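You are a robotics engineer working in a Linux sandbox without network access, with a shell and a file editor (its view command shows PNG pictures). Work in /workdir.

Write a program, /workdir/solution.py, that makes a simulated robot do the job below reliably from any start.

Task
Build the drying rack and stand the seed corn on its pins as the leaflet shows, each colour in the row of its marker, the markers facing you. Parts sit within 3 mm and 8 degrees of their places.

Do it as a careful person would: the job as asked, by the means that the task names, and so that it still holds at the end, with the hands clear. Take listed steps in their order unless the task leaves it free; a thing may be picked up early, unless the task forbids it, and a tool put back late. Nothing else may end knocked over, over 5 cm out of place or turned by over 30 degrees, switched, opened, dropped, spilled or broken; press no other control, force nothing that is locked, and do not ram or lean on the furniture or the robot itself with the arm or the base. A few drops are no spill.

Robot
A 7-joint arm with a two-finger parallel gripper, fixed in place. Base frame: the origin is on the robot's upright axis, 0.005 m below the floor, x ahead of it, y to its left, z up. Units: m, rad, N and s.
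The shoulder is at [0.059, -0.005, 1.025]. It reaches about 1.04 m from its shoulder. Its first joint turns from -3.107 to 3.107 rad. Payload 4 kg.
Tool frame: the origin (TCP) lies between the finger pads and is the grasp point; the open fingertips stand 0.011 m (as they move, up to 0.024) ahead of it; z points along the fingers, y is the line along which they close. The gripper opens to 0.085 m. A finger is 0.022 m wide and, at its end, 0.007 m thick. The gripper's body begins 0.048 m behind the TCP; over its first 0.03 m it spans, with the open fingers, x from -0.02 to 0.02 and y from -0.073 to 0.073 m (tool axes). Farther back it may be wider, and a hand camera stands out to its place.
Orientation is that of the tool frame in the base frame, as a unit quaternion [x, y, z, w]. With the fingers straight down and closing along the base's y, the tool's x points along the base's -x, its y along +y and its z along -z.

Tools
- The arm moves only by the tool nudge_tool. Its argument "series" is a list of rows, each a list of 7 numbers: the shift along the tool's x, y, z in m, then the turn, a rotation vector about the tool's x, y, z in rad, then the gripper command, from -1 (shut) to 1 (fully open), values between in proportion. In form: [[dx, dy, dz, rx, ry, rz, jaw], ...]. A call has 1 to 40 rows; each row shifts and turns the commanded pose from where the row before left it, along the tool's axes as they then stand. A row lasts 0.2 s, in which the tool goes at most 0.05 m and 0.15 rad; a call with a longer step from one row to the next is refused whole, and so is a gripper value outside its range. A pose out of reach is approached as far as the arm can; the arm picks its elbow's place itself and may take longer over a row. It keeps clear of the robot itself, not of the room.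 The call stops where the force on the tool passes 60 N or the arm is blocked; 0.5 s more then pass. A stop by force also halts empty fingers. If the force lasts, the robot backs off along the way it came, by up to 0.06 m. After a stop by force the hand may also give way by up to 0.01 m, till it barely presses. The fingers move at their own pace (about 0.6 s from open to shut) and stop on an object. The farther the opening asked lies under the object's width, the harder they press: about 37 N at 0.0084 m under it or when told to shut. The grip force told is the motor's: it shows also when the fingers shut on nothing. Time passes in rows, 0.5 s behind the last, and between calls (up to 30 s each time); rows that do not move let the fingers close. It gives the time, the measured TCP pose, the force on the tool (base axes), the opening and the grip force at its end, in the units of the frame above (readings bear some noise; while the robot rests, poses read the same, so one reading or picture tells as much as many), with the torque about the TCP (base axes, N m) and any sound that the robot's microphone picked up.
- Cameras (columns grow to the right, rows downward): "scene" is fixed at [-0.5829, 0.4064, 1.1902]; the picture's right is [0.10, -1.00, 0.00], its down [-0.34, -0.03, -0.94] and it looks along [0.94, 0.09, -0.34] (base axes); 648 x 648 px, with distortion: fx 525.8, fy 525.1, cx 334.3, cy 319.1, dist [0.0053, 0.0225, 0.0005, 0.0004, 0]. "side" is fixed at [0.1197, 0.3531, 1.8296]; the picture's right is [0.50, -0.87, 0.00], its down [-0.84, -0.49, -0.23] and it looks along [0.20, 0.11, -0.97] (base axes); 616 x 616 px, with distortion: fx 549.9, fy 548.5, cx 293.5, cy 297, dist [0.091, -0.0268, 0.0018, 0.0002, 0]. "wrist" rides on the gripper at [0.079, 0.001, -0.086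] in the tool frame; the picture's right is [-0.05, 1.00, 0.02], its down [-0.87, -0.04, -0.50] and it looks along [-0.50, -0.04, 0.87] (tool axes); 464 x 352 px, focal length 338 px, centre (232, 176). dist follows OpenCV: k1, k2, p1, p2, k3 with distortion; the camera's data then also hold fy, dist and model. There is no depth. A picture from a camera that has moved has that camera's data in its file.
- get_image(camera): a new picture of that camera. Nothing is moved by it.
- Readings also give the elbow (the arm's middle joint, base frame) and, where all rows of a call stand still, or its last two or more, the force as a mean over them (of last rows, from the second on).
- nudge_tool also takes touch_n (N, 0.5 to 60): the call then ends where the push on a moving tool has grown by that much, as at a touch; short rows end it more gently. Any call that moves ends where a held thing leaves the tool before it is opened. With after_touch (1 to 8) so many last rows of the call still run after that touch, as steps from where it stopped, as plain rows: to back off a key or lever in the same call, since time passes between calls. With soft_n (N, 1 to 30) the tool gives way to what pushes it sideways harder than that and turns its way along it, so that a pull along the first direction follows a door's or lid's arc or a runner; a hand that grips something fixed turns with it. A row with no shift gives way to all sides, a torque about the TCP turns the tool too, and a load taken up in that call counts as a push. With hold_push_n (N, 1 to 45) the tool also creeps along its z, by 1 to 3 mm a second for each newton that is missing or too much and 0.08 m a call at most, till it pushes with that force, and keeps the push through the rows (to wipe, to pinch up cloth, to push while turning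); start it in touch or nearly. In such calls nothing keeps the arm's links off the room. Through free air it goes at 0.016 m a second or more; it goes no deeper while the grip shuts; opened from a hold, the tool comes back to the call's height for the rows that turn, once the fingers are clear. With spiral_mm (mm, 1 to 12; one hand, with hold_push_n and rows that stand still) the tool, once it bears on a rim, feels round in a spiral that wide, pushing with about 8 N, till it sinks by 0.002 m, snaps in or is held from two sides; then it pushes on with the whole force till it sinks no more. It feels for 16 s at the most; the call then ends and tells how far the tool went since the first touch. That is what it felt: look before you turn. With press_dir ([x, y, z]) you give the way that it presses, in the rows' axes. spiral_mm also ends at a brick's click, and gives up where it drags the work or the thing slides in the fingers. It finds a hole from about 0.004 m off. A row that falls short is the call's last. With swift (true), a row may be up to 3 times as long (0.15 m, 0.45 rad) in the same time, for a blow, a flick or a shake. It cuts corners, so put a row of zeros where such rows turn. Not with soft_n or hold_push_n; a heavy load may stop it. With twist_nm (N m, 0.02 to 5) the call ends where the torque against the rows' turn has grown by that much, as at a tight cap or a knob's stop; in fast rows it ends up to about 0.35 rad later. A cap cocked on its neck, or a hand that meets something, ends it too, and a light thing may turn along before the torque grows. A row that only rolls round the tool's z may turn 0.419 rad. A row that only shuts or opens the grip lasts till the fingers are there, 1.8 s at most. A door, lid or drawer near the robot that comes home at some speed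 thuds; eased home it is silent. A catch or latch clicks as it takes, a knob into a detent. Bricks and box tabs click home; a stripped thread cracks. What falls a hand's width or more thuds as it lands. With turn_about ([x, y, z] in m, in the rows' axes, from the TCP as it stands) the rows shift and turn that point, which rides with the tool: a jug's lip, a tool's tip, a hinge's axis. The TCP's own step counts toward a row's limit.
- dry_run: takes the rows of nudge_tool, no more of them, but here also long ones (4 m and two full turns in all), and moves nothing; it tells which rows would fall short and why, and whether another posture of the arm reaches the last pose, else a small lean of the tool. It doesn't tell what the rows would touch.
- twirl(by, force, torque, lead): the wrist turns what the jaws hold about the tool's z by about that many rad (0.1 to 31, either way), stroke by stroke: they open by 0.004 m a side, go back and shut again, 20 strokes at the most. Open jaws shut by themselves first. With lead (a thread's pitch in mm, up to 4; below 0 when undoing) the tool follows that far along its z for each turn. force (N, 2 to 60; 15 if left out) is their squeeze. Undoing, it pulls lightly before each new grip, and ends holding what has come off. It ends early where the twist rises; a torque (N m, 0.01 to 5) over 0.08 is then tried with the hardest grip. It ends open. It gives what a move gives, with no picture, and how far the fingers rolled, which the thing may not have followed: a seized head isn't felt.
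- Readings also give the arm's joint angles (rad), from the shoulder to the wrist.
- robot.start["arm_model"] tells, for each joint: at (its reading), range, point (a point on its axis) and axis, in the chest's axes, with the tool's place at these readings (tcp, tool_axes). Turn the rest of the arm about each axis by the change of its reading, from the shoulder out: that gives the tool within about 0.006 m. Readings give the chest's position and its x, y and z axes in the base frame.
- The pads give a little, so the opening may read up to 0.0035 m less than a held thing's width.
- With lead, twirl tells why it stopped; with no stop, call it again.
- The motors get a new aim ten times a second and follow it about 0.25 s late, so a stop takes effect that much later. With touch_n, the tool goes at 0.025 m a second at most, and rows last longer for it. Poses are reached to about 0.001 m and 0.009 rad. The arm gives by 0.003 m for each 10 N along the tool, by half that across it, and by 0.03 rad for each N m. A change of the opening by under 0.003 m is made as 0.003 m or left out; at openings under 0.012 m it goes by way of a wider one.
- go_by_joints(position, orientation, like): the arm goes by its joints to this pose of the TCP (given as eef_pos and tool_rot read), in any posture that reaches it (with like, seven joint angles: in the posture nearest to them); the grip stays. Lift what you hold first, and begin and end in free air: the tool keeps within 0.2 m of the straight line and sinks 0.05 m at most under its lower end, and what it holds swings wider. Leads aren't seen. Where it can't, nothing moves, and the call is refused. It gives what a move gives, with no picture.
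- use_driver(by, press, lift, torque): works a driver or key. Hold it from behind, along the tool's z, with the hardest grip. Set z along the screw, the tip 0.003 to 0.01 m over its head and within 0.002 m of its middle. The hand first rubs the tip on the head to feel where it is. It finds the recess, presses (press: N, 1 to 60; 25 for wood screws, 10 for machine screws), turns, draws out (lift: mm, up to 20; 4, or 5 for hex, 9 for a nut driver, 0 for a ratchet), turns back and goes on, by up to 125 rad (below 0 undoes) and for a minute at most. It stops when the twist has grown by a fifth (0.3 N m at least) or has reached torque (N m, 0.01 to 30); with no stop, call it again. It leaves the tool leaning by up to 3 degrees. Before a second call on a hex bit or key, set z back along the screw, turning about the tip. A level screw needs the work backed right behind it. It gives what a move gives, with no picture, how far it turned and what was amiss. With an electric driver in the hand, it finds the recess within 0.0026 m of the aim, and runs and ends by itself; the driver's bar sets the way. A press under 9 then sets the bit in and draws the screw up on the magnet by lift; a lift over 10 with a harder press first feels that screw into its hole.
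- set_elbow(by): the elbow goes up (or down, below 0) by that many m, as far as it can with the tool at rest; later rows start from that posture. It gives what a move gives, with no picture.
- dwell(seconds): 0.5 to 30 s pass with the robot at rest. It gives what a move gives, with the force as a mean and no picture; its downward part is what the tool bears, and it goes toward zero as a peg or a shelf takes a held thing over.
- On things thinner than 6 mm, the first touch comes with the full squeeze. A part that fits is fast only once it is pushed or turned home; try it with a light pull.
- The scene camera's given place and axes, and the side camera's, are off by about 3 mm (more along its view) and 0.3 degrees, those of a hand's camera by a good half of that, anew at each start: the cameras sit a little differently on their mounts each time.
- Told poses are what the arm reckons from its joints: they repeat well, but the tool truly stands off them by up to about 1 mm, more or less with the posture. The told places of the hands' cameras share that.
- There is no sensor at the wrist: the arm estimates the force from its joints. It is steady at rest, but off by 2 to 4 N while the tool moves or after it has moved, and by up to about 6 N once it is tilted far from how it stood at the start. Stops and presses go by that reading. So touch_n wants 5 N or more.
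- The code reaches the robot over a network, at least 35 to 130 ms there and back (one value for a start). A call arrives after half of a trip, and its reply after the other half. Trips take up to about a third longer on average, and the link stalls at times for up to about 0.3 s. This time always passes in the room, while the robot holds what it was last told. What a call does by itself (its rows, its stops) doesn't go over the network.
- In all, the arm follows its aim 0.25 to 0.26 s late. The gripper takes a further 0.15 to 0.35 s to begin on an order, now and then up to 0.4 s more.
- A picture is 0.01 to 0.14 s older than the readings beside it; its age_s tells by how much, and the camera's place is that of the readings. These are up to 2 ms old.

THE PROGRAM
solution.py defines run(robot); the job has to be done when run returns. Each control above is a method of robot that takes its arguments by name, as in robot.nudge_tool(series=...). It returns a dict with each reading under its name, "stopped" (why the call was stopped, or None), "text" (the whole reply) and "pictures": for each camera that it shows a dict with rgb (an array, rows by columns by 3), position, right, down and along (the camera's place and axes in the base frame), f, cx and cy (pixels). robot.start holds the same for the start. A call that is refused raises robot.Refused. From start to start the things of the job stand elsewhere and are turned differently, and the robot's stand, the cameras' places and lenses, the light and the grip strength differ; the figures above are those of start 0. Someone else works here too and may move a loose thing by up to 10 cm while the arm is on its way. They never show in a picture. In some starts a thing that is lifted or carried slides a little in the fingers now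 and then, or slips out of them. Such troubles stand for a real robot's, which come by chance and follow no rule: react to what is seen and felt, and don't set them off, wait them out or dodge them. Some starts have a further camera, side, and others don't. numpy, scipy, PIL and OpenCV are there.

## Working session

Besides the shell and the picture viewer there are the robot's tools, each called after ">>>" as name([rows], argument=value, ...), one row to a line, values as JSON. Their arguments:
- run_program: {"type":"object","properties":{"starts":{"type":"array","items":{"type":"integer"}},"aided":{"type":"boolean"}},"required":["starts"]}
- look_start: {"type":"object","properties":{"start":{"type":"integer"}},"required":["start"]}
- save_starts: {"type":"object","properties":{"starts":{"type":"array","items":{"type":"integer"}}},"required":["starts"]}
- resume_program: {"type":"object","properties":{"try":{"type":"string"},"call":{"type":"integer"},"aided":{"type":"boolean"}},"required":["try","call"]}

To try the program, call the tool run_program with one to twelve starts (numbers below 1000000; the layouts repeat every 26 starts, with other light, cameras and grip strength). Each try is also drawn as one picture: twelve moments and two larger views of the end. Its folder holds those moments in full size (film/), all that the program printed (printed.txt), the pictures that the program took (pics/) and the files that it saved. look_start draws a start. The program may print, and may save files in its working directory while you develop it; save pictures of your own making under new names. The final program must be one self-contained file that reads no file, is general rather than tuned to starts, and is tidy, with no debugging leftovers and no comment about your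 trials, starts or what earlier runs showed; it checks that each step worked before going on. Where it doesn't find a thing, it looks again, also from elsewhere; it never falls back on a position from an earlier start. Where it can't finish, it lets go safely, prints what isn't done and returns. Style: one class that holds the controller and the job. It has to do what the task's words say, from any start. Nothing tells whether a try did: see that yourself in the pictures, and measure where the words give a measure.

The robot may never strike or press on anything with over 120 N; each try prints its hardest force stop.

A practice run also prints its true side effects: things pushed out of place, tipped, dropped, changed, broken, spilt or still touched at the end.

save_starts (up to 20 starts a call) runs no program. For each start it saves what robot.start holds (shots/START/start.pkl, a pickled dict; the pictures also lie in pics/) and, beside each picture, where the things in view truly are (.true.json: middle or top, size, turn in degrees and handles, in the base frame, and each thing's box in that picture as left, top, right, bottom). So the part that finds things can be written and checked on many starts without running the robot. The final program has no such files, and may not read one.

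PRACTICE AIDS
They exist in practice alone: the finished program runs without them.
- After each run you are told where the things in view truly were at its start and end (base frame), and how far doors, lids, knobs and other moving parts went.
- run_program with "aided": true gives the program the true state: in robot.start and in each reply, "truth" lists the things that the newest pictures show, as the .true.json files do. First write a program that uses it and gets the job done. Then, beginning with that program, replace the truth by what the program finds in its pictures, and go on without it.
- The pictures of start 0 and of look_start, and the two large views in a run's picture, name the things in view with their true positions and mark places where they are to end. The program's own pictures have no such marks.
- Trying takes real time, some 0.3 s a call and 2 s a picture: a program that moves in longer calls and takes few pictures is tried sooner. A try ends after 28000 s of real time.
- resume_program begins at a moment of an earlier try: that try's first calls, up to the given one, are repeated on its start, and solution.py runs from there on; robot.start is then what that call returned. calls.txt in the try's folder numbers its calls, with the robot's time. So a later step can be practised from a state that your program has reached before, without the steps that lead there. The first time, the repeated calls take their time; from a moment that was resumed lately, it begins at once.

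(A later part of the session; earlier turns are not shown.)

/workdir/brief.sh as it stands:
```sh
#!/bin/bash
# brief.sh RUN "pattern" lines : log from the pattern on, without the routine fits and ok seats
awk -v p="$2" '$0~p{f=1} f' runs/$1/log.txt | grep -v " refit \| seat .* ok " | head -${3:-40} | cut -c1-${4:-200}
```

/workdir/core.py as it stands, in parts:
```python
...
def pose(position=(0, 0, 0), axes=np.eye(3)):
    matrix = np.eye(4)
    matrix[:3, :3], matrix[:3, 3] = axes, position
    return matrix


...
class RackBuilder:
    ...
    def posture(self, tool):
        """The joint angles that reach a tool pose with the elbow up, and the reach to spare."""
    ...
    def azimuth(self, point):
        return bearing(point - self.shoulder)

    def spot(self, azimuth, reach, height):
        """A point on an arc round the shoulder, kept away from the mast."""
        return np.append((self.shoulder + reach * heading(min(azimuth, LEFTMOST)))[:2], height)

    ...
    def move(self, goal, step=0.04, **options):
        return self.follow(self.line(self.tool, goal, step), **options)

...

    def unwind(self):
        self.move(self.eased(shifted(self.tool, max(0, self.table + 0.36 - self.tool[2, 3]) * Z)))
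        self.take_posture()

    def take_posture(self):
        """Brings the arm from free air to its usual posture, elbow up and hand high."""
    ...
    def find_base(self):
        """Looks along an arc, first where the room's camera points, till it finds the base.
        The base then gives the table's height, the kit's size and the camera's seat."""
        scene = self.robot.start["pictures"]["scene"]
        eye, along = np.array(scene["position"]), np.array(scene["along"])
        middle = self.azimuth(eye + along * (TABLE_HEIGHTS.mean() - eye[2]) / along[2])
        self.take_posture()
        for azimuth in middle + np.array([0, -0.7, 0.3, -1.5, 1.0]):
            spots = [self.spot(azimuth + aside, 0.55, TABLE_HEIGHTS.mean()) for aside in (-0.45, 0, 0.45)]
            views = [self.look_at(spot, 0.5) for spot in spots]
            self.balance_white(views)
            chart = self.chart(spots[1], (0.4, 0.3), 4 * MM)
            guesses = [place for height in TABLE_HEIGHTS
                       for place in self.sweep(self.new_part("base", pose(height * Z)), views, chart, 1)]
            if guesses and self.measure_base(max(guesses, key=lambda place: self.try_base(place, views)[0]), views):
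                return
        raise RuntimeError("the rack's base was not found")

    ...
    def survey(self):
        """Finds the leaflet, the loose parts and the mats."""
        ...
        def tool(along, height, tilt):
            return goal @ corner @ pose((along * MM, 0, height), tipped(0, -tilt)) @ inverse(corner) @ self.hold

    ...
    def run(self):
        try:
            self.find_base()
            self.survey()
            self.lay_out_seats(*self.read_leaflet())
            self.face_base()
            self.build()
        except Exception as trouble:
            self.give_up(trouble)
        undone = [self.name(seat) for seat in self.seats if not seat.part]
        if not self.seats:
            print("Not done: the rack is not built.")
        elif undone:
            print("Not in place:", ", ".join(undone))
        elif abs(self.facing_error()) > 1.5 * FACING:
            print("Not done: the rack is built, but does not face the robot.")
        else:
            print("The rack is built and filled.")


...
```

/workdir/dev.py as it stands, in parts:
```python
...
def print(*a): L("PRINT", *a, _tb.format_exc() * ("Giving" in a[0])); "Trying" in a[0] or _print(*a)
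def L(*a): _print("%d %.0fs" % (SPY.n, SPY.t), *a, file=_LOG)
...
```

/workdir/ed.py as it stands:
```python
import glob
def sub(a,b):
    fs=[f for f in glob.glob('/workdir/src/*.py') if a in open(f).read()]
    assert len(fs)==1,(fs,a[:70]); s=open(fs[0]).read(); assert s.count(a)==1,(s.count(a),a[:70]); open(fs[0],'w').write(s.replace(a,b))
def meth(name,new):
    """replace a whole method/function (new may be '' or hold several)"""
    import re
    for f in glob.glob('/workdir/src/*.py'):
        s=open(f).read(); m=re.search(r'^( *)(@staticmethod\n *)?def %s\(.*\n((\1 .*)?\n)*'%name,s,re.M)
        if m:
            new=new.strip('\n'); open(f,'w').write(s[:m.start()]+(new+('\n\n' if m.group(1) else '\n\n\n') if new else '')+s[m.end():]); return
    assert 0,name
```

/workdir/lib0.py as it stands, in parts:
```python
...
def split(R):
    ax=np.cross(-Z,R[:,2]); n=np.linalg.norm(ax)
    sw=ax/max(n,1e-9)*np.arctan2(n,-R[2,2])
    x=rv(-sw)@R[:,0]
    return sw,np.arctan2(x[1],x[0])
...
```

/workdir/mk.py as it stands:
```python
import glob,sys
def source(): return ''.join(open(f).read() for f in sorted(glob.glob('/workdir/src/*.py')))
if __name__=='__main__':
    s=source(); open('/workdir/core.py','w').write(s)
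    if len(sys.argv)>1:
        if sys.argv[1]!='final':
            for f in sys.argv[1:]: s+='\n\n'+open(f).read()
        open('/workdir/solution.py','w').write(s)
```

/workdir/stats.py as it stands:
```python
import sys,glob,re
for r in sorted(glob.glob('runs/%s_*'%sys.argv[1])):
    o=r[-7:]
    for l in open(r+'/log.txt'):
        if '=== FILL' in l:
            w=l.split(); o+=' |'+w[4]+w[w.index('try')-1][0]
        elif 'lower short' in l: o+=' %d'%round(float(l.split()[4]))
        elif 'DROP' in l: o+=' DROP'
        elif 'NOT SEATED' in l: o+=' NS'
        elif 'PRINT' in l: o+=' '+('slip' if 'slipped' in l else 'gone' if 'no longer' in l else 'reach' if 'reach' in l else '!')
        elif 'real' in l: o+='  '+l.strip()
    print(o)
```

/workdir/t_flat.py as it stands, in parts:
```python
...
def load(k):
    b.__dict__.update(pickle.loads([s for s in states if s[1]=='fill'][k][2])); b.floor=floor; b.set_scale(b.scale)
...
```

>>> run_program(starts=[2036,2044,2046,2047,2028,1023,1029,75,2045,2052], aided=true)

```text
start 2036: the program ran to its end; ended at 1051 s after 585 calls; force stops 0; side effects: none; picture: runs/025_start2036/film.png
truly, at the start (base frame, m): drying rack base middle [0.328, 0.465, 0.742], turned -41.0 degrees; stepped side middle [0.052, 0.724, 0.785], turned 139.0 degrees; stepped side middle [0.084, 0.696, 0.785], turned 139.0 degrees; pin rail middle [0.126, 0.665, 0.761], turned 51.0 degrees; red name marker middle [0.426, 0.102, 0.758], turned 117.0 degrees; red corn ear middle [0.66, 0.098, 0.748], turned 39.0 degrees; red corn ear middle [0.465, 0.318, 0.78], turned -56.0 degrees; red corn ear middle [0.661, 0.231, 0.788], turned 88.0 degrees; pin rail middle [0.15, 0.638, 0.761], turned 49.0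 degrees; yellow name marker middle [0.483, 0.106, 0.766], turned 39.0 degrees; yellow corn ear middle [0.578, 0.389, 0.78], turned -120.0 degrees; yellow corn ear middle [0.587, 0.18, 0.788], turned -94.0 degrees; yellow corn ear middle [0.554, 0.014, 0.748], turned 54.0 degrees; pin rail middle [0.176, 0.607, 0.761], turned -128.0 degrees; blue name marker middle [0.415, 0.186, 0.766], turned -10.0 degrees; blue corn ear middle [0.627, 0.358, 0.78], turned -134.0 degrees
truly, at the end (base frame, m): drying rack base middle [0.328, 0.466, 0.742], turned -41.0 degrees; stepped side middle [0.227, 0.555, 0.785], turned -41.0 degrees; stepped side middle [0.43, 0.377, 0.785], turned -41.0 degrees; pin rail middle [0.328, 0.466, 0.811], turned -41.0 degrees; red name marker middle [0.218, 0.485, 0.81], turned -41.0 degrees; red corn ear middle [0.363, 0.358, 0.832], turned -131.0 degrees; red corn ear middle [0.266, 0.443, 0.832], turned -7.0 degrees; red corn ear middle [0.314, 0.4, 0.832], turned -149.0 degrees; pin rail middle [0.367, 0.51, 0.835], turned -41.0 degrees; yellow name marker middle [0.256, 0.53, 0.834], turned -41.0 degrees; yellow corn ear middle [0.352, 0.445, 0.856], turned -86.0 degrees; yellow corn ear middle [0.304, 0.487, 0.856], turned -45.0 degrees; yellow corn ear middle [0.4, 0.402, 0.856], turned -94.0 degrees; pin rail middle [0.29, 0.422, 0.787], turned 139.0 degrees; blue name marker middle [0.295, 0.573, 0.858], turned -41.0 degrees; blue corn ear middle [0.391, 0.488, 0.88], turned 64.0 degrees
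The rack is built and filled.

start 2044: the program ran to its end; ended at 1296 s after 770 calls; force stops 0; side effects: none; picture: runs/025_start2044/film.png
truly, at the start (base frame, m): drying rack base middle [0.277, 0.505, 0.753], turned -138.0 degrees; stepped side middle [-0.038, 0.761, 0.793], turned 136.0 degrees; stepped side middle [-0.009, 0.733, 0.793], turned 136.0 degrees; pin rail middle [0.011, 0.7, 0.771], turned -131.0 degrees; blue name marker middle [0.361, 0.282, 0.768], turned 154.0 degrees; blue corn ear middle [0.589, 0.508, 0.789], turned -154.0 degrees; blue corn ear middle [0.445, 0.362, 0.797], turned 142.0 degrees; blue corn ear middle [0.354, 0.411, 0.767], turned -107.0 degrees; pin rail middle [0.051, 0.675, 0.771], turned -134.0 degrees; yellow name marker middle [0.427, 0.298, 0.776], turned 101.0 degrees; yellow corn ear middle [0.505, 0.548, 0.789], turned 0.0 degrees; yellow corn ear middle [0.408, 0.242, 0.789], turned -138.0 degrees; yellow corn ear middle [0.528, 0.301, 0.797], turned 71.0 degrees; pin rail middle [0.091, 0.651, 0.771], turned -137.0 degrees; red name marker middle [0.456, 0.161, 0.752], turned 171.0 degrees; red corn ear middle [0.62, 0.363, 0.797], turned 120.0 degrees
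truly, at the end (base frame, m): drying rack base middle [0.308, 0.572, 0.753], turned 160.0 degrees; stepped side middle [0.189, 0.616, 0.793], turned -20.0 degrees; stepped side middle [0.427, 0.528, 0.793], turned -20.0 degrees; pin rail middle [0.327, 0.623, 0.84], turned 160.0 degrees; blue name marker middle [0.205, 0.552, 0.817], turned 159.0 degrees; blue corn ear middle [0.318, 0.511, 0.838], turned -105.0 degrees; blue corn ear middle [0.262, 0.531, 0.838], turned -155.0 degrees; blue corn ear middle [0.374, 0.489, 0.838], turned -67.0 degrees; pin rail middle [0.29, 0.52, 0.795], turned 160.0 degrees; yellow name marker middle [0.224, 0.603, 0.84], turned 160.0 degrees; yellow corn ear middle [0.393, 0.54, 0.861], turned 110.0 degrees; yellow corn ear middle [0.337, 0.561, 0.861], turned -150.0 degrees; yellow corn ear middle [0.28, 0.583, 0.861], turned 135.0 degrees; pin rail middle [0.309, 0.572, 0.818], turned 160.0 degrees; red name marker middle [0.243, 0.655, 0.863], turned -21.0 degrees; red corn ear middle [0.412, 0.592, 0.883], turned -101.0 degrees
The rack is built and filled.

start 2046: the program ran to its end; ended at 1119 s after 687 calls; force stops 0; side effects: none; picture: runs/025_start2046/film.png
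truly, at the start (base frame, m): drying rack base middle [0.361, 0.517, 0.753], turned 37.0 degrees; stepped side middle [0.165, 0.772, 0.793], turned 123.0 degrees; stepped side middle [0.187, 0.738, 0.793], turned 123.0 degrees; pin rail middle [0.215, 0.711, 0.771], turned -149.0 degrees; red name marker middle [0.589, 0.117, 0.768], turned -143.0 degrees; red corn ear middle [0.518, 0.063, 0.789], turned -80.0 degrees; red corn ear middle [0.566, 0.343, 0.796], turned -102.0 degrees; red corn ear middle [0.666, 0.204, 0.796], turned -165.0 degrees; pin rail middle [0.234, 0.679, 0.771], turned -146.0 degrees; yellow name marker middle [0.494, 0.122, 0.768], turned 75.0 degrees; yellow corn ear middle [0.623, 0.384, 0.796], turned -4.0 degrees; yellow corn ear middle [0.763, 0.28, 0.789], turned 174.0 degrees; yellow corn ear middle [0.533, 0.165, 0.796], turned 137.0 degrees; pin rail middle [0.256, 0.642, 0.771], turned -149.0 degrees; blue name marker middle [0.461, 0.233, 0.776], turned 21.0 degrees; blue corn ear middle [0.738, 0.333, 0.789], turned 45.0 degrees
truly, at the end (base frame, m): drying rack base middle [0.391, 0.471, 0.753], turned -28.0 degrees; stepped side middle [0.28, 0.53, 0.793], turned -28.0 degrees; stepped side middle [0.502, 0.411, 0.793], turned -28.0 degrees; pin rail middle [0.416, 0.519, 0.84], turned 152.0 degrees; red name marker middle [0.285, 0.466, 0.817], turned 152.0 degrees; red corn ear middle [0.338, 0.438, 0.838], turned 56.0 degrees; red corn ear middle [0.443, 0.381, 0.838], turned 20.0 degrees; red corn ear middle [0.391, 0.409, 0.838], turned -28.0 degrees; pin rail middle [0.391, 0.47, 0.817], turned -28.0 degrees; yellow name marker middle [0.312, 0.512, 0.839], turned -29.0 degrees; yellow corn ear middle [0.417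, 0.456, 0.86], turned 102.0 degrees; yellow corn ear middle [0.469, 0.428, 0.86], turned -80.0 degrees; yellow corn ear middle [0.365, 0.485, 0.86], turned -163.0 degrees; pin rail middle [0.365, 0.423, 0.795], turned 152.0 degrees; blue name marker middle [0.336, 0.561, 0.862], turned -29.0 degrees; blue corn ear middle [0.495, 0.476, 0.882], turned 152.0 degrees
The rack is built and filled.

start 2047: the program ran to its end; ended at 1310 s after 758 calls; force stops 0; side effects: none; picture: runs/025_start2047/film.png
truly, at the start (base frame, m): drying rack base middle [0.515, 0.283, 0.743], turned -72.0 degrees; stepped side middle [0.26, 0.613, 0.785], turned 117.0 degrees; stepped side middle [0.279, 0.576, 0.785], turned 117.0 degrees; pin rail middle [0.299, 0.537, 0.761], turned -153.0 degrees; blue name marker middle [0.463, 0.081, 0.743], turned -136.0 degrees; blue corn ear middle [0.735, 0.075, 0.788], turned -71.0 degrees; blue corn ear middle [0.773, -0.087, 0.749], turned 19.0 degrees; blue corn ear middle [0.535, 0.057, 0.788], turned 132.0 degrees; pin rail middle [0.317, 0.508, 0.761], turned -153.0 degrees; yellow name marker middle [0.564, -0.154, 0.759], turned 113.0 degrees; yellow corn ear middle [0.721, 0.189, 0.78], turned 61.0 degrees; yellow corn ear middle [0.686, 0.043, 0.788], turned -87.0 degrees; yellow corn ear middle [0.812, 0.025, 0.78], turned -150.0 degrees; pin rail middle [0.336, 0.463, 0.761], turned -153.0 degrees; red name marker middle [0.62, -0.096, 0.767], turned 35.0 degrees; red corn ear middle [0.575, -0.039, 0.788], turned -120.0 degrees
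truly, at the end (base frame, m): drying rack base middle [0.514, 0.282, 0.743], turned -72.0 degrees; stepped side middle [0.474, 0.406, 0.785], turned -72.0 degrees; stepped side middle [0.553, 0.158, 0.785], turned -72.0 degrees; pin rail middle [0.46, 0.264, 0.787], turned 108.0 degrees; blue name marker middle [0.432, 0.353, 0.809], turned 107.0 degrees; blue corn ear middle [0.469, 0.234, 0.83], turned -72.0 degrees; blue corn ear middle [0.489, 0.176, 0.83], turned -147.0 degrees; blue corn ear middle [0.45, 0.294, 0.83], turned 179.0 degrees; pin rail middle [0.513, 0.281, 0.81], turned 108.0 degrees; yellow name marker middle [0.485, 0.369, 0.832], turned -73.0 degrees; yellow corn ear middle [0.522, 0.251, 0.854], turned 166.0 degrees; yellow corn ear middle [0.504, 0.311, 0.854], turned -87.0 degrees; yellow corn ear middle [0.541, 0.193, 0.854], turned -103.0 degrees; pin rail middle [0.566, 0.299, 0.833], turned 108.0 degrees; red name marker middle [0.538, 0.388, 0.856], turned -73.0 degrees; red corn ear middle [0.556, 0.328, 0.877], turned 76.0 degrees
The rack is built and filled.

start 2028: the program ran to its end; ended at 1305 s after 833 calls; force stops 0; side effects: none; picture: runs/025_start2028/film.png
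truly, at the start (base frame, m): drying rack base middle [0.312, 0.536, 0.753], turned -129.0 degrees; stepped side middle [0.038, 0.8, 0.795], turned 139.0 degrees; stepped side middle [0.07, 0.773, 0.795], turned 139.0 degrees; pin rail middle [0.104, 0.754, 0.772], turned -136.0 degrees; blue name marker middle [0.438, 0.328, 0.777], turned -72.0 degrees; blue corn ear middle [0.627, 0.378, 0.798], turned -32.0 degrees; blue corn ear middle [0.526, 0.16, 0.79], turned 2.0 degrees; blue corn ear middle [0.445, 0.377, 0.798], turned 4.0 degrees; pin rail middle [0.134, 0.718, 0.772], turned -131.0 degrees; yellow name marker middle [0.507, 0.311, 0.777], turned 17.0 degrees; yellow corn ear middle [0.525, 0.56, 0.76], turned -149.0 degrees; yellow corn ear middle [0.625, 0.226, 0.759], turned -143.0 degrees; yellow corn ear middle [0.49, 0.255, 0.798], turned -11.0 degrees; pin rail middle [0.174, 0.698, 0.772], turned -127.0 degrees; red name marker middle [0.597, 0.306, 0.777], turned 175.0 degrees; red corn ear middle [0.452, 0.204, 0.79], turned -19.0 degrees
truly, at the end (base frame, m): drying rack base middle [0.318, 0.531, 0.753], turned -29.0 degrees; stepped side middle [0.205, 0.594, 0.795], turned -29.0 degrees; stepped side middle [0.431, 0.468, 0.795], turned -29.0 degrees; pin rail middle [0.318, 0.531, 0.82], turned -29.0 degrees; blue name marker middle [0.209, 0.527, 0.819], turned 151.0 degrees; blue corn ear middle [0.317, 0.467, 0.84], turned 24.0 degrees; blue corn ear middle [0.264, 0.497, 0.84], turned 53.0 degrees; blue corn ear middle [0.371, 0.438, 0.84], turned 0.0 degrees; pin rail middle [0.345, 0.579, 0.843], turned -29.0 degrees; yellow name marker middle [0.237, 0.577, 0.842], turned -30.0 degrees; yellow corn ear middle [0.399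, 0.485, 0.863], turned -57.0 degrees; yellow corn ear middle [0.345, 0.515, 0.863], turned 46.0 degrees; yellow corn ear middle [0.291, 0.546, 0.863], turned 44.0 degrees; pin rail middle [0.29, 0.482, 0.797], turned -29.0 degrees; red name marker middle [0.265, 0.624, 0.865], turned -29.0 degrees; red corn ear middle [0.372, 0.564, 0.886], turned 82.0 degrees
The rack is built and filled.

start 1023: the program ran to its end; ended at 1626 s after 966 calls; force stops 0; side effects: none; picture: runs/025_start1023/film.png
truly, at the start (base frame, m): drying rack base middle [0.304, 0.453, 0.749], turned 59.0 degrees; stepped side middle [-0.044, 0.686, 0.792], turned 138.0 degrees; stepped side middle [-0.012, 0.658, 0.792], turned 138.0 degrees; pin rail middle [0.022, 0.641, 0.768], turned -138.0 degrees; red name marker middle [0.642, 0.141, 0.749], turned 75.0 degrees; red corn ear middle [0.653, 0.306, 0.795], turned 122.0 degrees; red corn ear middle [0.505, 0.356, 0.795], turned 37.0 degrees; red corn ear middle [0.419, 0.18, 0.787], turned -146.0 degrees; pin rail middle [0.052, 0.6, 0.768], turned -132.0 degrees; yellow name marker middle [0.474, 0.155, 0.765], turned -151.0 degrees; yellow corn ear middle [0.557, 0.485, 0.787], turned -155.0 degrees; yellow corn ear middle [0.53, 0.211, 0.795], turned 32.0 degrees; yellow corn ear middle [0.549, 0.12, 0.787], turned 75.0 degrees; pin rail middle [0.089, 0.576, 0.768], turned -128.0 degrees; blue name marker middle [0.431, 0.24, 0.773], turned 67.0 degrees; blue corn ear middle [0.572, 0.363, 0.795], turned -82.0 degrees
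truly, at the end (base frame, m): drying rack base middle [0.298, 0.459, 0.749], turned 152.0 degrees; stepped side middle [0.181, 0.522, 0.792], turned -28.0 degrees; stepped side middle [0.415, 0.397, 0.792], turned -28.0 degrees; pin rail middle [0.271, 0.409, 0.794], turned 152.0 degrees; red name marker middle [0.188, 0.455, 0.817], turned -28.0 degrees; red corn ear middle [0.355, 0.364, 0.838], turned 137.0 degrees; red corn ear middle [0.299, 0.394, 0.838], turned 173.0 degrees; red corn ear middle [0.244, 0.424, 0.838], turned -86.0 degrees; pin rail middle [0.297, 0.46, 0.817], turned 152.0 degrees; yellow name marker middle [0.214, 0.505, 0.84], turned 152.0 degrees; yellow corn ear middle [0.324, 0.445, 0.862], turned -142.0 degrees; yellow corn ear middle [0.27, 0.474, 0.862], turned 91.0 degrees; yellow corn ear middle [0.38, 0.415, 0.862], turned -23.0 degrees; pin rail middle [0.324, 0.51, 0.841], turned 152.0 degrees; blue name marker middle [0.241, 0.556, 0.864], turned -28.0 degrees; blue corn ear middle [0.352, 0.496, 0.886], turned -81.0 degrees
The rack is built and filled.

start 1029: the program ran to its end; ended at 1274 s after 793 calls; force stops 0; side effects: none; picture: runs/025_start1029/film.png
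truly, at the start (base frame, m): drying rack base middle [0.216, 0.486, 0.74], turned -127.0 degrees; stepped side middle [-0.098, 0.693, 0.782], turned 148.0 degrees; stepped side middle [-0.063, 0.671, 0.782], turned 148.0 degrees; pin rail middle [-0.028, 0.66, 0.759], turned -120.0 degrees; yellow name marker middle [0.424, 0.267, 0.764], turned 117.0 degrees; yellow corn ear middle [0.592, 0.542, 0.777], turned -158.0 degrees; yellow corn ear middle [0.501, 0.127, 0.777], turned -147.0 degrees; yellow corn ear middle [0.617, 0.278, 0.777], turned -178.0 degrees; pin rail middle [0.009, 0.626, 0.759], turned -122.0 degrees; blue name marker middle [0.333, 0.245, 0.756], turned -23.0 degrees; blue corn ear middle [0.547, 0.413, 0.785], turned -129.0 degrees; blue corn ear middle [0.574, 0.204, 0.777], turned 24.0 degrees; blue corn ear middle [0.432, 0.323, 0.785], turned -85.0 degrees; pin rail middle [0.04, 0.596, 0.759], turned -124.0 degrees; red name marker middle [0.401, 0.207, 0.756], turned -72.0 degrees; red corn ear middle [0.44, 0.171, 0.777], turned 152.0 degrees
truly, at the end (base frame, m): drying rack base middle [0.218, 0.482, 0.74], turned 162.0 degrees; stepped side middle [0.094, 0.521, 0.782], turned -18.0 degrees; stepped side middle [0.342, 0.443, 0.782], turned -17.0 degrees; pin rail middle [0.201, 0.429, 0.784], turned 162.0 degrees; yellow name marker middle [0.112, 0.457, 0.806], turned -18.0 degrees; yellow corn ear middle [0.289, 0.401, 0.827], turned -148.0 degrees; yellow corn ear middle [0.172, 0.438, 0.827], turned 31.0 degrees; yellow corn ear middle [0.23, 0.42, 0.827], turned -87.0 degrees; pin rail middle [0.218, 0.483, 0.807], turned 162.0 degrees; blue name marker middle [0.131, 0.511, 0.829], turned 163.0 degrees; blue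 corn ear middle [0.189, 0.492, 0.851], turned -67.0 degrees; blue corn ear middle [0.248, 0.474, 0.851], turned -139.0 degrees; blue corn ear middle [0.306, 0.455, 0.851], turned -97.0 degrees; pin rail middle [0.235, 0.536, 0.83], turned 162.0 degrees; red name marker middle [0.147, 0.564, 0.853], turned 163.0 degrees; red corn ear middle [0.206, 0.545, 0.874], turned 150.0 degrees
The rack is built and filled.

start 75: the program ran to its end; ended at 1081 s after 686 calls; force stops 0; side effects: none; picture: runs/025_start75/film.png
truly, at the start (base frame, m): drying rack base middle [0.253, 0.554, 0.741], turned -120.0 degrees; stepped side middle [-0.043, 0.739, 0.782], turned 142.0 degrees; stepped side middle [-0.011, 0.713, 0.782], turned 142.0 degrees; pin rail middle [0.021, 0.693, 0.759], turned -126.0 degrees; blue name marker middle [0.352, 0.3, 0.757], turned -127.0 degrees; blue corn ear middle [0.604, 0.484, 0.778], turned -21.0 degrees; blue corn ear middle [0.637, 0.354, 0.785], turned 174.0 degrees; blue corn ear middle [0.446, 0.374, 0.785], turned 129.0 degrees; pin rail middle [0.056, 0.67, 0.759], turned -129.0 degrees; yellow name marker middle [0.445, 0.273, 0.765], turned -119.0 degrees; yellow corn ear middle [0.536, 0.461, 0.785], turned -46.0 degrees; yellow corn ear middle [0.664, 0.442, 0.778], turned 93.0 degrees; yellow corn ear middle [0.538, 0.329, 0.785], turned -5.0 degrees; pin rail middle [0.088, 0.643, 0.759], turned -126.0 degrees; red name marker middle [0.587, 0.26, 0.757], turned -17.0 degrees; red corn ear middle [0.427, 0.203, 0.778], turned 154.0 degrees
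truly, at the end (base frame, m): drying rack base middle [0.276, 0.527, 0.741], turned 159.0 degrees; stepped side middle [0.155, 0.572, 0.782], turned -21.0 degrees; stepped side middle [0.396, 0.482, 0.782], turned -21.0 degrees; pin rail middle [0.295, 0.579, 0.83], turned -21.0 degrees; blue name marker middle [0.171, 0.507, 0.806], turned 160.0 degrees; blue corn ear middle [0.343, 0.443, 0.827], turned 53.0 degrees; blue corn ear middle [0.285, 0.464, 0.827], turned -171.0 degrees; blue corn ear middle [0.228, 0.486, 0.827], turned -172.0 degrees; pin rail middle [0.276, 0.527, 0.807], turned 159.0 degrees; yellow name marker middle [0.191, 0.559, 0.829], turned 159.0 degrees; yellow corn ear middle [0.304, 0.516, 0.85], turned 87.0 degrees; yellow corn ear middle [0.36, 0.494, 0.85], turned 135.0 degrees; yellow corn ear middle [0.247, 0.538, 0.85], turned 54.0 degrees; pin rail middle [0.256, 0.475, 0.784], turned 159.0 degrees; red name marker middle [0.209, 0.61, 0.852], turned -20.0 degrees; red corn ear middle [0.266, 0.59, 0.873], turned 153.0 degrees
The rack is built and filled.

start 2045: the program ran to its end; ended at 1043 s after 665 calls; force stops 0; side effects: none; picture: runs/025_start2045/film.png
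truly, at the start (base frame, m): drying rack base middle [0.274, 0.485, 0.756], turned -123.0 degrees; stepped side middle [-0.092, 0.674, 0.796], turned 158.0 degrees; stepped side middle [-0.055, 0.659, 0.796], turned 158.0 degrees; pin rail middle [-0.017, 0.643, 0.774], turned -112.0 degrees; blue name marker middle [0.396, 0.271, 0.779], turned -49.0 degrees; blue corn ear middle [0.588, 0.49, 0.792], turned 125.0 degrees; blue corn ear middle [0.464, 0.333, 0.799], turned 151.0 degrees; blue corn ear middle [0.408, 0.347, 0.799], turned -89.0 degrees; pin rail middle [0.021, 0.635, 0.774], turned -112.0 degrees; yellow name marker middle [0.547, 0.161, 0.772], turned 161.0 degrees; yellow corn ear middle [0.513, 0.435, 0.799], turned 35.0 degrees; yellow corn ear middle [0.42, 0.19, 0.792], turned -45.0 degrees; yellow corn ear middle [0.527, 0.306, 0.799], turned 59.0 degrees; pin rail middle [0.057, 0.613, 0.774], turned -112.0 degrees; red name marker middle [0.447, 0.239, 0.779], turned -100.0 degrees; red corn ear middle [0.66, 0.434, 0.792], turned 170.0 degrees
truly, at the end (base frame, m): drying rack base middle [0.271, 0.49, 0.756], turned -22.0 degrees; stepped side middle [0.386, 0.443, 0.796], turned -22.0 degrees; stepped side middle [0.155, 0.536, 0.796], turned -22.0 degrees; pin rail middle [0.27, 0.489, 0.82], turned 158.0 degrees; blue name marker middle [0.168, 0.473, 0.82], turned 163.0 degrees; blue corn ear middle [0.277, 0.428, 0.84], turned -127.0 degrees; blue corn ear middle [0.222, 0.451, 0.84], turned -149.0 degrees; blue corn ear middle [0.332, 0.407, 0.84], turned -74.0 degrees; pin rail middle [0.29, 0.539, 0.842], turned 158.0 degrees; yellow name marker middle [0.188, 0.522, 0.842], turned 158.0 degrees; yellow corn ear middle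 [0.243, 0.501, 0.862], turned 97.0 degrees; yellow corn ear middle [0.352, 0.456, 0.862], turned -44.0 degrees; yellow corn ear middle [0.297, 0.478, 0.862], turned -151.0 degrees; pin rail middle [0.25, 0.44, 0.798], turned 158.0 degrees; red name marker middle [0.208, 0.573, 0.864], turned 163.0 degrees; red corn ear middle [0.373, 0.505, 0.884], turned 112.0 degrees
The rack is built and filled.

start 2052: the program ran to its end; ended at 1082 s after 638 calls; force stops 0; side effects: none; picture: runs/025_start2052/film.png
truly, at the start (base frame, m): drying rack base middle [0.286, 0.447, 0.751], turned 145.0 degrees; stepped side middle [-0.028, 0.652, 0.792], turned 142.0 degrees; stepped side middle [0.004, 0.627, 0.792], turned 142.0 degrees; pin rail middle [0.038, 0.601, 0.769], turned -128.0 degrees; blue name marker middle [0.428, 0.18, 0.767], turned 141.0 degrees; blue corn ear middle [0.629, 0.401, 0.787], turned -98.0 degrees; blue corn ear middle [0.69, 0.297, 0.787], turned -159.0 degrees; blue corn ear middle [0.471, 0.312, 0.795], turned 77.0 degrees; pin rail middle [0.065, 0.582, 0.769], turned -129.0 degrees; yellow name marker middle [0.649, 0.227, 0.767], turned -42.0 degrees; yellow corn ear middle [0.467, 0.519, 0.787], turned 1.0 degrees; yellow corn ear middle [0.563, 0.186, 0.795], turned 143.0 degrees; yellow corn ear middle [0.586, 0.27, 0.795], turned 40.0 degrees; pin rail middle [0.092, 0.542, 0.769], turned -128.0 degrees; red name marker middle [0.525, 0.133, 0.767], turned 150.0 degrees; red corn ear middle [0.681, 0.378, 0.787], turned 157.0 degrees
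truly, at the end (base frame, m): drying rack base middle [0.286, 0.446, 0.751], turned 145.0 degrees; stepped side middle [0.181, 0.518, 0.792], turned -35.0 degrees; stepped side middle [0.39, 0.373, 0.792], turned -35.0 degrees; pin rail middle [0.317, 0.491, 0.839], turned 145.0 degrees; blue name marker middle [0.181, 0.452, 0.816], turned -35.0 degrees; blue corn ear middle [0.279, 0.383, 0.836], turned -2.0 degrees; blue corn ear middle [0.33, 0.348, 0.836], turned 17.0 degrees; blue corn ear middle [0.231, 0.418, 0.836], turned 130.0 degrees; pin rail middle [0.286, 0.445, 0.816], turned 145.0 degrees; yellow name marker middle [0.212, 0.497, 0.838], turned 145.0 degrees; yellow corn ear middle [0.361, 0.393, 0.859], turned 128.0 degrees; yellow corn ear middle [0.31, 0.428, 0.859], turned -92.0 degrees; yellow corn ear middle [0.262, 0.462, 0.859], turned 93.0 degrees; pin rail middle [0.255, 0.4, 0.793], turned 145.0 degrees; red name marker middle [0.242, 0.543, 0.861], turned 145.0 degrees; red corn ear middle [0.391, 0.439, 0.882], turned -60.0 degrees
The rack is built and filled.
```

```bash
cd /workdir && export OMP_NUM_THREADS=1; python3 stats.py 025; python3 verify.py 025; grep "PRINT\|blocked\|out of reach\|REFUSED" runs/025_*/log.txt | grep -v "built and" | cut -c10-170
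```

```text
art1023 2 |0s -1 |1s -1 |2r 0 |3r 0 |4r 0 |5m 2 |6m 3 |7m 0 |7m 0 |7m 2 |8e 1 |9e 2 |10e slip |10e 0 |10e 1 |11e 2 |12e slip |12e 2 |13e 2 |14e 1 |15e 2 |16e 2 !  966 1626s real 1659 cpu 216
art1029 |0s 1 |1s 0 |2r 0 |3r 0 |4r 1 |5m 2 |6m 1 |7m 1 |8e 1 |9e 2 |10e 2 |11e 0 |12e 1 NS |6m NS 2 |13e 1 |14e slip |14e slip |14e 1 |15e 1 |16e 2 NS |7m NS 1 !  793 1274s real 1318 cpu 128
art2028 |0s 0 |1s -1 NS |1s NS 0 |2r 4 5 5 |3r 0 |4r slip |4r 0 |5m 2 |6m 0 |7m 1 |8e 1 |9e 2 |10e 2 |11e 1 |12e 2 NS |6m NS 0 |13e 1 |13e 2 |14e 1 |15e 1 |16e 2 !  833 1305s real 1359 cpu 134
art2036 |0s 0 |1s -1 |2r 0 |3r 0 |4r 0 |5m 2 |6m 2 |7m 1 |8e 3 |9e 1 |10e 2 |11e 2 |12e 2 |13e 1 |14e 1 |15e 2 |16e 1 !  585 1051s real 1056 cpu 89
art2044 |0s 0 |1s 0 |2r 0 |3r 0 |4r 1 |5m 0 |5m 1 |6m 2 |7m 2 |8e 2 |9e 1 |10e 2 |11e 1 |12e 2 |13e 2 |14e 2 |15e 3 |16e 0 |16e 1 !  770 1296s real 1305 cpu 151
art2045 |0s 1 |1s 0 |2r 1 |3r 1 |4r 0 |5m 1 |6m 2 |7m 2 |8e 0 |9e 1 |10e 2 |11e 2 |12e 2 |13e 1 |14e 2 |15e 1 |16e 2 !  665 1042s real 1118 cpu 101
art2046 |0s -1 NS |0s |1s 0 |2r 1 |3r 1 |4r 1 |5m 1 |6m 2 |7m 1 |8e 2 |9e 2 |10e 1 |11e 2 |12e 2 |13e 2 |14e 0 |15e 2 |16e 2 !  687 1119s real 1200 cpu 121
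art2047 |0s -2 |1s 0 |2r slip |2r 0 |2r 0 |3r 0 |4r 1 |4r 1 |5m 3 |6m 2 |7m 3 |7m 0 |7m 2 |8e 1 |9e 1 |10e 2 |11e 2 |12e 1 |13e 4 |14e 1 |15e 2 |16e -1 |16e 3 !  758 1310s real 1357 cpu 165
art2052 |0s -1 |1s 0 |2r 0 |3r 0 |4r 0 |5m 1 |6m 1 |7m 2 |8e 1 |9e 3 |10e 3 |11e 1 |12e 1 |13e 2 |14e 1 |15e slip |15e 2 |16e 2 !  638 1082s real 1109 cpu 110
start75 |0s -2 |1s 0 |2r 0 |3r 0 |4r 0 |5m 2 |6m 1 |7m 1 |8e 1 |9e 0 |10e 2 |11e 3 |12e 2 NS |5m NS 2 |13e 1 |14e 1 |15e 2 |16e 2 !  686 1081s real 1141 cpu 108
art1023  ear×7 2.0mm 0°  marker×3 2.3mm 0°  rail×3 1.4mm 0°  side×2 0.9mm 0°
art1029  ear×7 1.6mm 0°  marker×3 1.7mm 1°  rail×3 1.2mm 1°  side×2 0.6mm 1°
art2028  ear×7 1.3mm 0°  marker×3 1.6mm 1°  rail×3 1.3mm 0°  side×2 0.8mm 0°
art2036  ear×7 1.6mm 0°  marker×3 1.0mm 0°  rail×3 0.9mm 0°  side×2 0.5mm 0°
art2044  ear×7 1.2mm 0°  marker×3 1.1mm 1°  rail×3 1.3mm 0°  side×2 0.5mm 0°
art2045  ear×7 1.9mm 0°  marker×3 1.5mm 5°  rail×3 1.4mm 0°  side×2 0.9mm 0°
art2046  ear×7 1.5mm 0°  marker×3 1.6mm 1°  rail×3 1.1mm 0°  side×2 0.6mm 0°
art2047  ear×7 2.1mm 0°  marker×3 1.6mm 1°  rail×3 1.5mm 0°  side×2 0.8mm 0°
art2052  ear×7 1.6mm 0°  marker×3 1.1mm 0°  rail×3 1.1mm 0°  side×2 0.9mm 0°
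start75  ear×7 2.0mm 0°  marker×3 1.0mm 1°  rail×3 0.7mm 1°  side×2 0.5mm 1°
start1023/log.txt:637 1048s PRINT Trying again: the blue ear slipped out of the fingers. 
start1023/log.txt:775 1316s PRINT Trying again: the yellow ear slipped out of the fingers. 
start1029/log.txt:611 983s PRINT Trying again: the yellow ear slipped out of the fingers. 
start1029/log.txt:646 1043s PRINT Trying again: the yellow ear slipped out of the fingers. 
start2028/log.txt:357 527s PRINT Trying again: the rail slipped out of the fingers. 
start2044/log.txt:2 2s    >> go_by_joints {'position': [0.14227223825250235, 0.4932015037087519, 1.1800000000000002], 'like': [1.4057029118347832, 0.495675915613
start2044/log.txt:3 4s    >> nudge_tool {} stops so far: 2 / stopped in row 3: the arm was blocked (arm near the robot's body); the commanded pose is now the mea
start2044/log.txt:4 5s    >> nudge_tool {} stops so far: 3 / stopped in row 2: the arm was blocked (arm near the robot's body); the commanded pose is now the mea
start2047/log.txt:149 268s PRINT Trying again: the rail slipped out of the fingers. 
start2052/log.txt:538 924s PRINT Trying again: the blue ear slipped out of the fingers. 
```

```bash
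cd /workdir && head -8 runs/025_start2044/log.txt | cut -c1-600; head -4 runs/024_start2044/log.txt | cut -c1-500;  ./brief.sh 025_start2028 "FILL 2 " 400 215 | grep -v "fitted\|>> nudge_tool {[^}]*} stops\|UNWIND\|go_by" | head -9; grep -m3 "seat rail" runs/025_start2028/log.txt
```

```text
2 2s    >> go_by_joints {'position': [0.14227223825250235, 0.4932015037087519, 1.1800000000000002], 'like': [1.4057029118347832, 0.49567591561321833, 0.0, 0.7696931243255346, -0.0, 1.8762236136510404, 1.8209425338334707e-17], 'orientation': [0.7630021220498029, 0.6463959790619815, 0.0, 0.0]} stops so far: 1 / stopped: the arm was blocked (arm near the robot's body); the commanded pose is now the measured one
3 4s    >> nudge_tool {} stops so far: 2 / stopped in row 3: the arm was blocked (arm near the robot's body); the commanded pose is now the measured one
3 4s UNWIND [ 1.2   0.16 -0.38  1.5   0.02  1.47  1.36] travel
4 5s    >> nudge_tool {} stops so far: 3 / stopped in row 2: the arm was blocked (arm near the robot's body); the commanded pose is now the measured one
5 9s    >> go_by_joints {'position': [0.14227223825250235, 0.4932015037087519, 1.1800000000000002], 'like': [1.4057029118347832, 0.49567591561321833, 0.0, 0.7696931243255346, -0.0, 1.8762236136510404, 1.8209425338334707e-17], 'orientation': [0.7630021220498029, 0.6463959790619815, 0.0, 0.0]} stops so far: 3
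6 13s    >> nudge_tool {} stops so far: 3
7 14s    >> nudge_tool {} stops so far: 3
9 17s    >> nudge_tool {} stops so far: 3
1 0s UNWIND [ 1.54  0.14 -0.02  1.58  0.    1.42  1.58] find_base
10 15s cal 0.43 0.979 [201.4 644.0 658.0 | yaw 133.57 tilt 0.00] 
10 15s cal 0.43 0.953 [204.6 647.2 676.4 | yaw 135.85 tilt 0.00] 
10 15s cal 0.91 0.938 [276.2 504.0 745.8 | yaw 42.38 tilt 0.00] TRUE[-1.   0.8  1.2] t0
269 397s === FILL 2 rail try 1 s#17
277 406s pick s#18 rail [175.1 697.4 752.1 | yaw 53.23 tilt 0.02] sure 0.88 cost 0.3 gap 9/18 lean 10/10 strain 0.0/0.0 [-3.  0. 28.]
286 420s   held w 17.3 34.1
288 424s   hold f#614 v89 foot [0.3 0.2 0.3] rot 0.2 TRUE[-0.7  0.  -1. ] t0 -> TRUE[-0.5  0.2 -0.7] t0
291 430s   lower short 4.3 xy [0.3 0.2] F [0.2, 0.0, 1.9] JAM
293 433s   lower short 5.0 xy [-0.5  0. ] F [1.5, -2.3, 0.8] JAM
295 436s   lower short 4.7 xy [-0.3  0.5] F [-0.2, -1.3, 2.0] JAM
303 448s === FILL 3 rail try 1 s#19
318 463s pick s#20 rail [104.7 753.4 752.1 | yaw 44.52 tilt 0.04] sure 0.86 cost 0.7 gap 9/27 lean 20/20 strain 0.1/0.0 [-5.  0. 29.]
303 448s   seat rail ok [0.1 0.3 0.6 | yaw -179.98 tilt 0.11] f#616 v91 0.90
340 502s   seat rail ok [0.0 0.2 0.1 | yaw -179.99 tilt 0.03] f#631 v101 0.91
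340 502s   seat rail ok [0.1 0.1 0.3 | yaw -179.96 tilt 0.11] f#632 v101 0.91
```

View /workdir/runs/025_start2044/film.png

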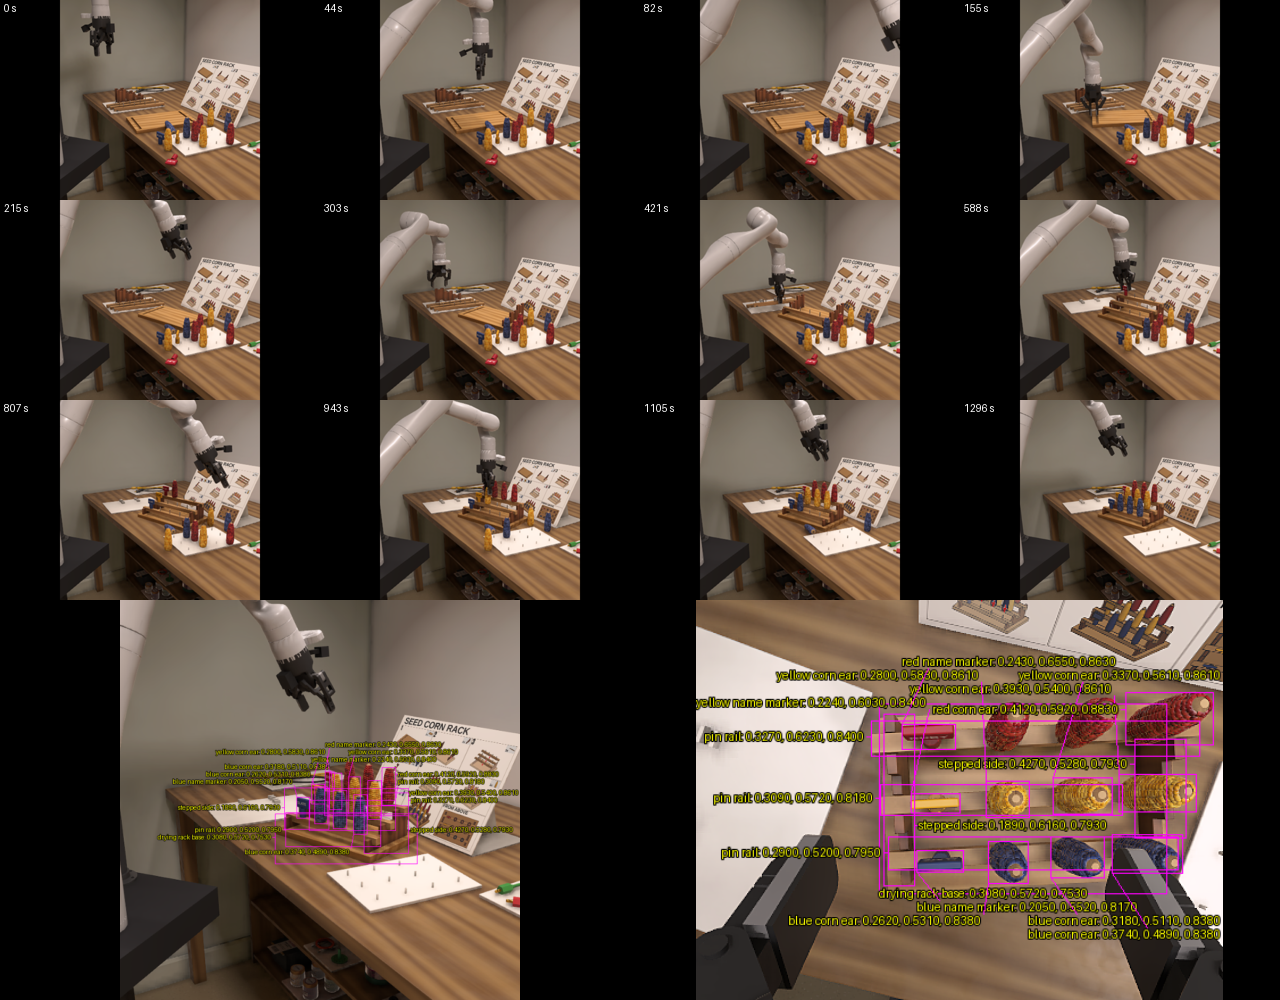

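```bash
cd /workdir && cat > e.py <<'EOF'
from ed import *
sub('''/ along[2])
        self.take_posture()
''','''/ along[2])
''')
sub('''            self.find_base()
            self.survey()
''','''            self.reach_out()
            self.find_base()
            self.survey()
''')
sub('''    def unwind(self):
''','''    def reach_out(self):
        """Takes the hand away from the robot's body and the arm to its usual posture."""
        self.move(pose(self.spot(self.azimuth(self.tool[:3, 3]), 0.54, self.tool[2, 3] + 0.02), self.tool[:3, :3]), 0.02)
        self.take_posture()

    def unwind(self):
''')
EOF
python3 e.py; cat > x_start.py <<'EOF'
def main(b):
    L(b.joints); b.reach_out(); L(b.joints); b.find_base()
EOF
python3 mk.py dev.py x_start.py; python3 - <<'EOF'
import pickle,glob,numpy as np
R=[]
for f in glob.glob('/workdir/shots/*/start.pkl'):
    q=pickle.load(open(f,'rb'))['joint angles']
    if q[0]>1.2: R.append((q[1],q[0],f.split('/')[3]))
print(sorted(R)[:8])
EOF
```

```text
[(0.162, 1.695, '95'), (0.26, 1.33, '91'), (0.286, 1.241, '84'), (0.293, 1.379, '13'), (0.297, 1.218, '12'), (0.309, 1.435, '92'), (0.323, 1.487, '16'), (0.332, 1.279, '23')]
```

>>> run_program(starts=[2044,95,91], aided=true)

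```text
start 2044: the program ran to its end; ended at 41 s after 24 calls; force stops 0; side effects: none; picture: runs/026_start2044/film.png
truly, at the start (base frame, m): drying rack base middle [0.277, 0.505, 0.753], turned -138.0 degrees; stepped side middle [-0.038, 0.761, 0.793], turned 136.0 degrees; stepped side middle [-0.009, 0.733, 0.793], turned 136.0 degrees; pin rail middle [0.011, 0.7, 0.771], turned -131.0 degrees; blue name marker middle [0.361, 0.282, 0.768], turned 154.0 degrees; blue corn ear middle [0.589, 0.508, 0.789], turned -154.0 degrees; blue corn ear middle [0.445, 0.362, 0.797], turned 142.0 degrees; blue corn ear middle [0.354, 0.411, 0.767], turned -107.0 degrees; pin rail middle [0.051, 0.675, 0.771], turned -134.0 degrees; yellow name marker middle [0.427, 0.298, 0.776], turned 101.0 degrees; yellow corn ear middle [0.505, 0.548, 0.789], turned 0.0 degrees; yellow corn ear middle [0.408, 0.242, 0.789], turned -138.0 degrees; yellow corn ear middle [0.528, 0.301, 0.797], turned 71.0 degrees; pin rail middle [0.091, 0.651, 0.771], turned -137.0 degrees; red name marker middle [0.456, 0.161, 0.752], turned 171.0 degrees; red corn ear middle [0.62, 0.363, 0.797], turned 120.0 degrees
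truly, at the end (base frame, m): drying rack base middle [0.277, 0.505, 0.753], turned -138.0 degrees; stepped side middle [-0.038, 0.761, 0.793], turned 136.0 degrees; stepped side middle [-0.009, 0.733, 0.793], turned 136.0 degrees; pin rail middle [0.011, 0.7, 0.771], turned -131.0 degrees; blue name marker middle [0.361, 0.282, 0.768], turned 154.0 degrees; blue corn ear middle [0.589, 0.508, 0.789], turned -154.0 degrees; blue corn ear middle [0.445, 0.362, 0.797], turned 142.0 degrees; blue corn ear middle [0.354, 0.411, 0.767], turned -107.0 degrees; pin rail middle [0.051, 0.675, 0.771], turned -134.0 degrees; yellow name marker middle [0.427, 0.298, 0.776], turned 101.0 degrees; yellow corn ear middle [0.505, 0.548, 0.789], turned 0.0 degrees; yellow corn ear middle [0.408, 0.242, 0.789], turned -138.0 degrees; yellow corn ear middle [0.528, 0.301, 0.797], turned 71.0 degrees; pin rail middle [0.091, 0.651, 0.771], turned -137.0 degrees; red name marker middle [0.456, 0.161, 0.752], turned 171.0 degrees; red corn ear middle [0.62, 0.363, 0.797], turned 120.0 degrees

start 95: the program ran to its end; ended at 45 s after 24 calls; force stops 0; side effects: none; picture: runs/026_start95/film.png
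truly, at the start (base frame, m): drying rack base middle [0.274, 0.485, 0.756], turned -123.0 degrees; stepped side middle [-0.092, 0.674, 0.796], turned 158.0 degrees; stepped side middle [-0.056, 0.659, 0.796], turned 158.0 degrees; pin rail middle [-0.017, 0.643, 0.774], turned -112.0 degrees; blue name marker middle [0.396, 0.271, 0.779], turned -49.0 degrees; blue corn ear middle [0.588, 0.49, 0.792], turned 125.0 degrees; blue corn ear middle [0.464, 0.333, 0.799], turned 151.0 degrees; blue corn ear middle [0.408, 0.347, 0.799], turned -89.0 degrees; pin rail middle [0.021, 0.635, 0.774], turned -112.0 degrees; yellow name marker middle [0.547, 0.162, 0.772], turned 161.0 degrees; yellow corn ear middle [0.513, 0.435, 0.799], turned 35.0 degrees; yellow corn ear middle [0.42, 0.19, 0.792], turned -45.0 degrees; yellow corn ear middle [0.527, 0.306, 0.799], turned 59.0 degrees; pin rail middle [0.056, 0.613, 0.774], turned -112.0 degrees; red name marker middle [0.447, 0.239, 0.779], turned -100.0 degrees; red corn ear middle [0.66, 0.434, 0.792], turned 170.0 degrees
truly, at the end (base frame, m): drying rack base middle [0.274, 0.485, 0.756], turned -123.0 degrees; stepped side middle [-0.092, 0.674, 0.796], turned 158.0 degrees; stepped side middle [-0.056, 0.659, 0.796], turned 158.0 degrees; pin rail middle [-0.017, 0.643, 0.774], turned -112.0 degrees; blue name marker middle [0.396, 0.271, 0.779], turned -49.0 degrees; blue corn ear middle [0.588, 0.49, 0.792], turned 125.0 degrees; blue corn ear middle [0.464, 0.333, 0.799], turned 151.0 degrees; blue corn ear middle [0.408, 0.347, 0.799], turned -89.0 degrees; pin rail middle [0.021, 0.635, 0.774], turned -112.0 degrees; yellow name marker middle [0.547, 0.162, 0.772], turned 161.0 degrees; yellow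 corn ear middle [0.513, 0.435, 0.799], turned 35.0 degrees; yellow corn ear middle [0.42, 0.19, 0.792], turned -45.0 degrees; yellow corn ear middle [0.527, 0.306, 0.799], turned 59.0 degrees; pin rail middle [0.056, 0.613, 0.774], turned -112.0 degrees; red name marker middle [0.447, 0.239, 0.779], turned -100.0 degrees; red corn ear middle [0.66, 0.434, 0.792], turned 170.0 degrees

start 91: the program ran to its end; ended at 48 s after 24 calls; force stops 0; side effects: none; picture: runs/026_start91/film.png
truly, at the start (base frame, m): drying rack base middle [0.353, 0.396, 0.757], turned -28.0 degrees; stepped side middle [0.045, 0.62, 0.797], turned 154.0 degrees; stepped side middle [0.081, 0.603, 0.797], turned 154.0 degrees; pin rail middle [0.113, 0.584, 0.775], turned -116.0 degrees; red name marker middle [0.582, 0.166, 0.78], turned 50.0 degrees; red corn ear middle [0.69, 0.201, 0.8], turned -36.0 degrees; red corn ear middle [0.48, 0.205, 0.8], turned -155.0 degrees; red corn ear middle [0.505, 0.114, 0.793], turned -136.0 degrees; pin rail middle [0.151, 0.562, 0.775], turned -117.0 degrees; yellow name marker middle [0.564, 0.066, 0.772], turned 17.0 degrees; yellow corn ear middle [0.587, 0.373, 0.793], turned 160.0 degrees; yellow corn ear middle [0.76, 0.31, 0.793], turned -112.0 degrees; yellow corn ear middle [0.692, 0.115, 0.762], turned 46.0 degrees; pin rail middle [0.194, 0.557, 0.775], turned -119.0 degrees; blue name marker middle [0.426, 0.183, 0.772], turned 69.0 degrees; blue corn ear middle [0.677, 0.268, 0.8], turned 126.0 degrees
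truly, at the end (base frame, m): drying rack base middle [0.353, 0.396, 0.757], turned -28.0 degrees; stepped side middle [0.045, 0.62, 0.797], turned 154.0 degrees; stepped side middle [0.081, 0.603, 0.797], turned 154.0 degrees; pin rail middle [0.113, 0.584, 0.775], turned -116.0 degrees; red name marker middle [0.582, 0.166, 0.78], turned 50.0 degrees; red corn ear middle [0.69, 0.201, 0.8], turned -36.0 degrees; red corn ear middle [0.48, 0.205, 0.8], turned -155.0 degrees; red corn ear middle [0.505, 0.114, 0.793], turned -136.0 degrees; pin rail middle [0.151, 0.562, 0.775], turned -117.0 degrees; yellow name marker middle [0.564, 0.066, 0.772], turned 17.0 degrees; yellow corn ear middle [0.587, 0.373, 0.793], turned 160.0 degrees; yellow corn ear middle [0.76, 0.31, 0.793], turned -112.0 degrees; yellow corn ear middle [0.692, 0.115, 0.762], turned 46.0 degrees; pin rail middle [0.194, 0.557, 0.775], turned -119.0 degrees; blue name marker middle [0.426, 0.183, 0.772], turned 69.0 degrees; blue corn ear middle [0.677, 0.268, 0.8], turned 126.0 degrees
```

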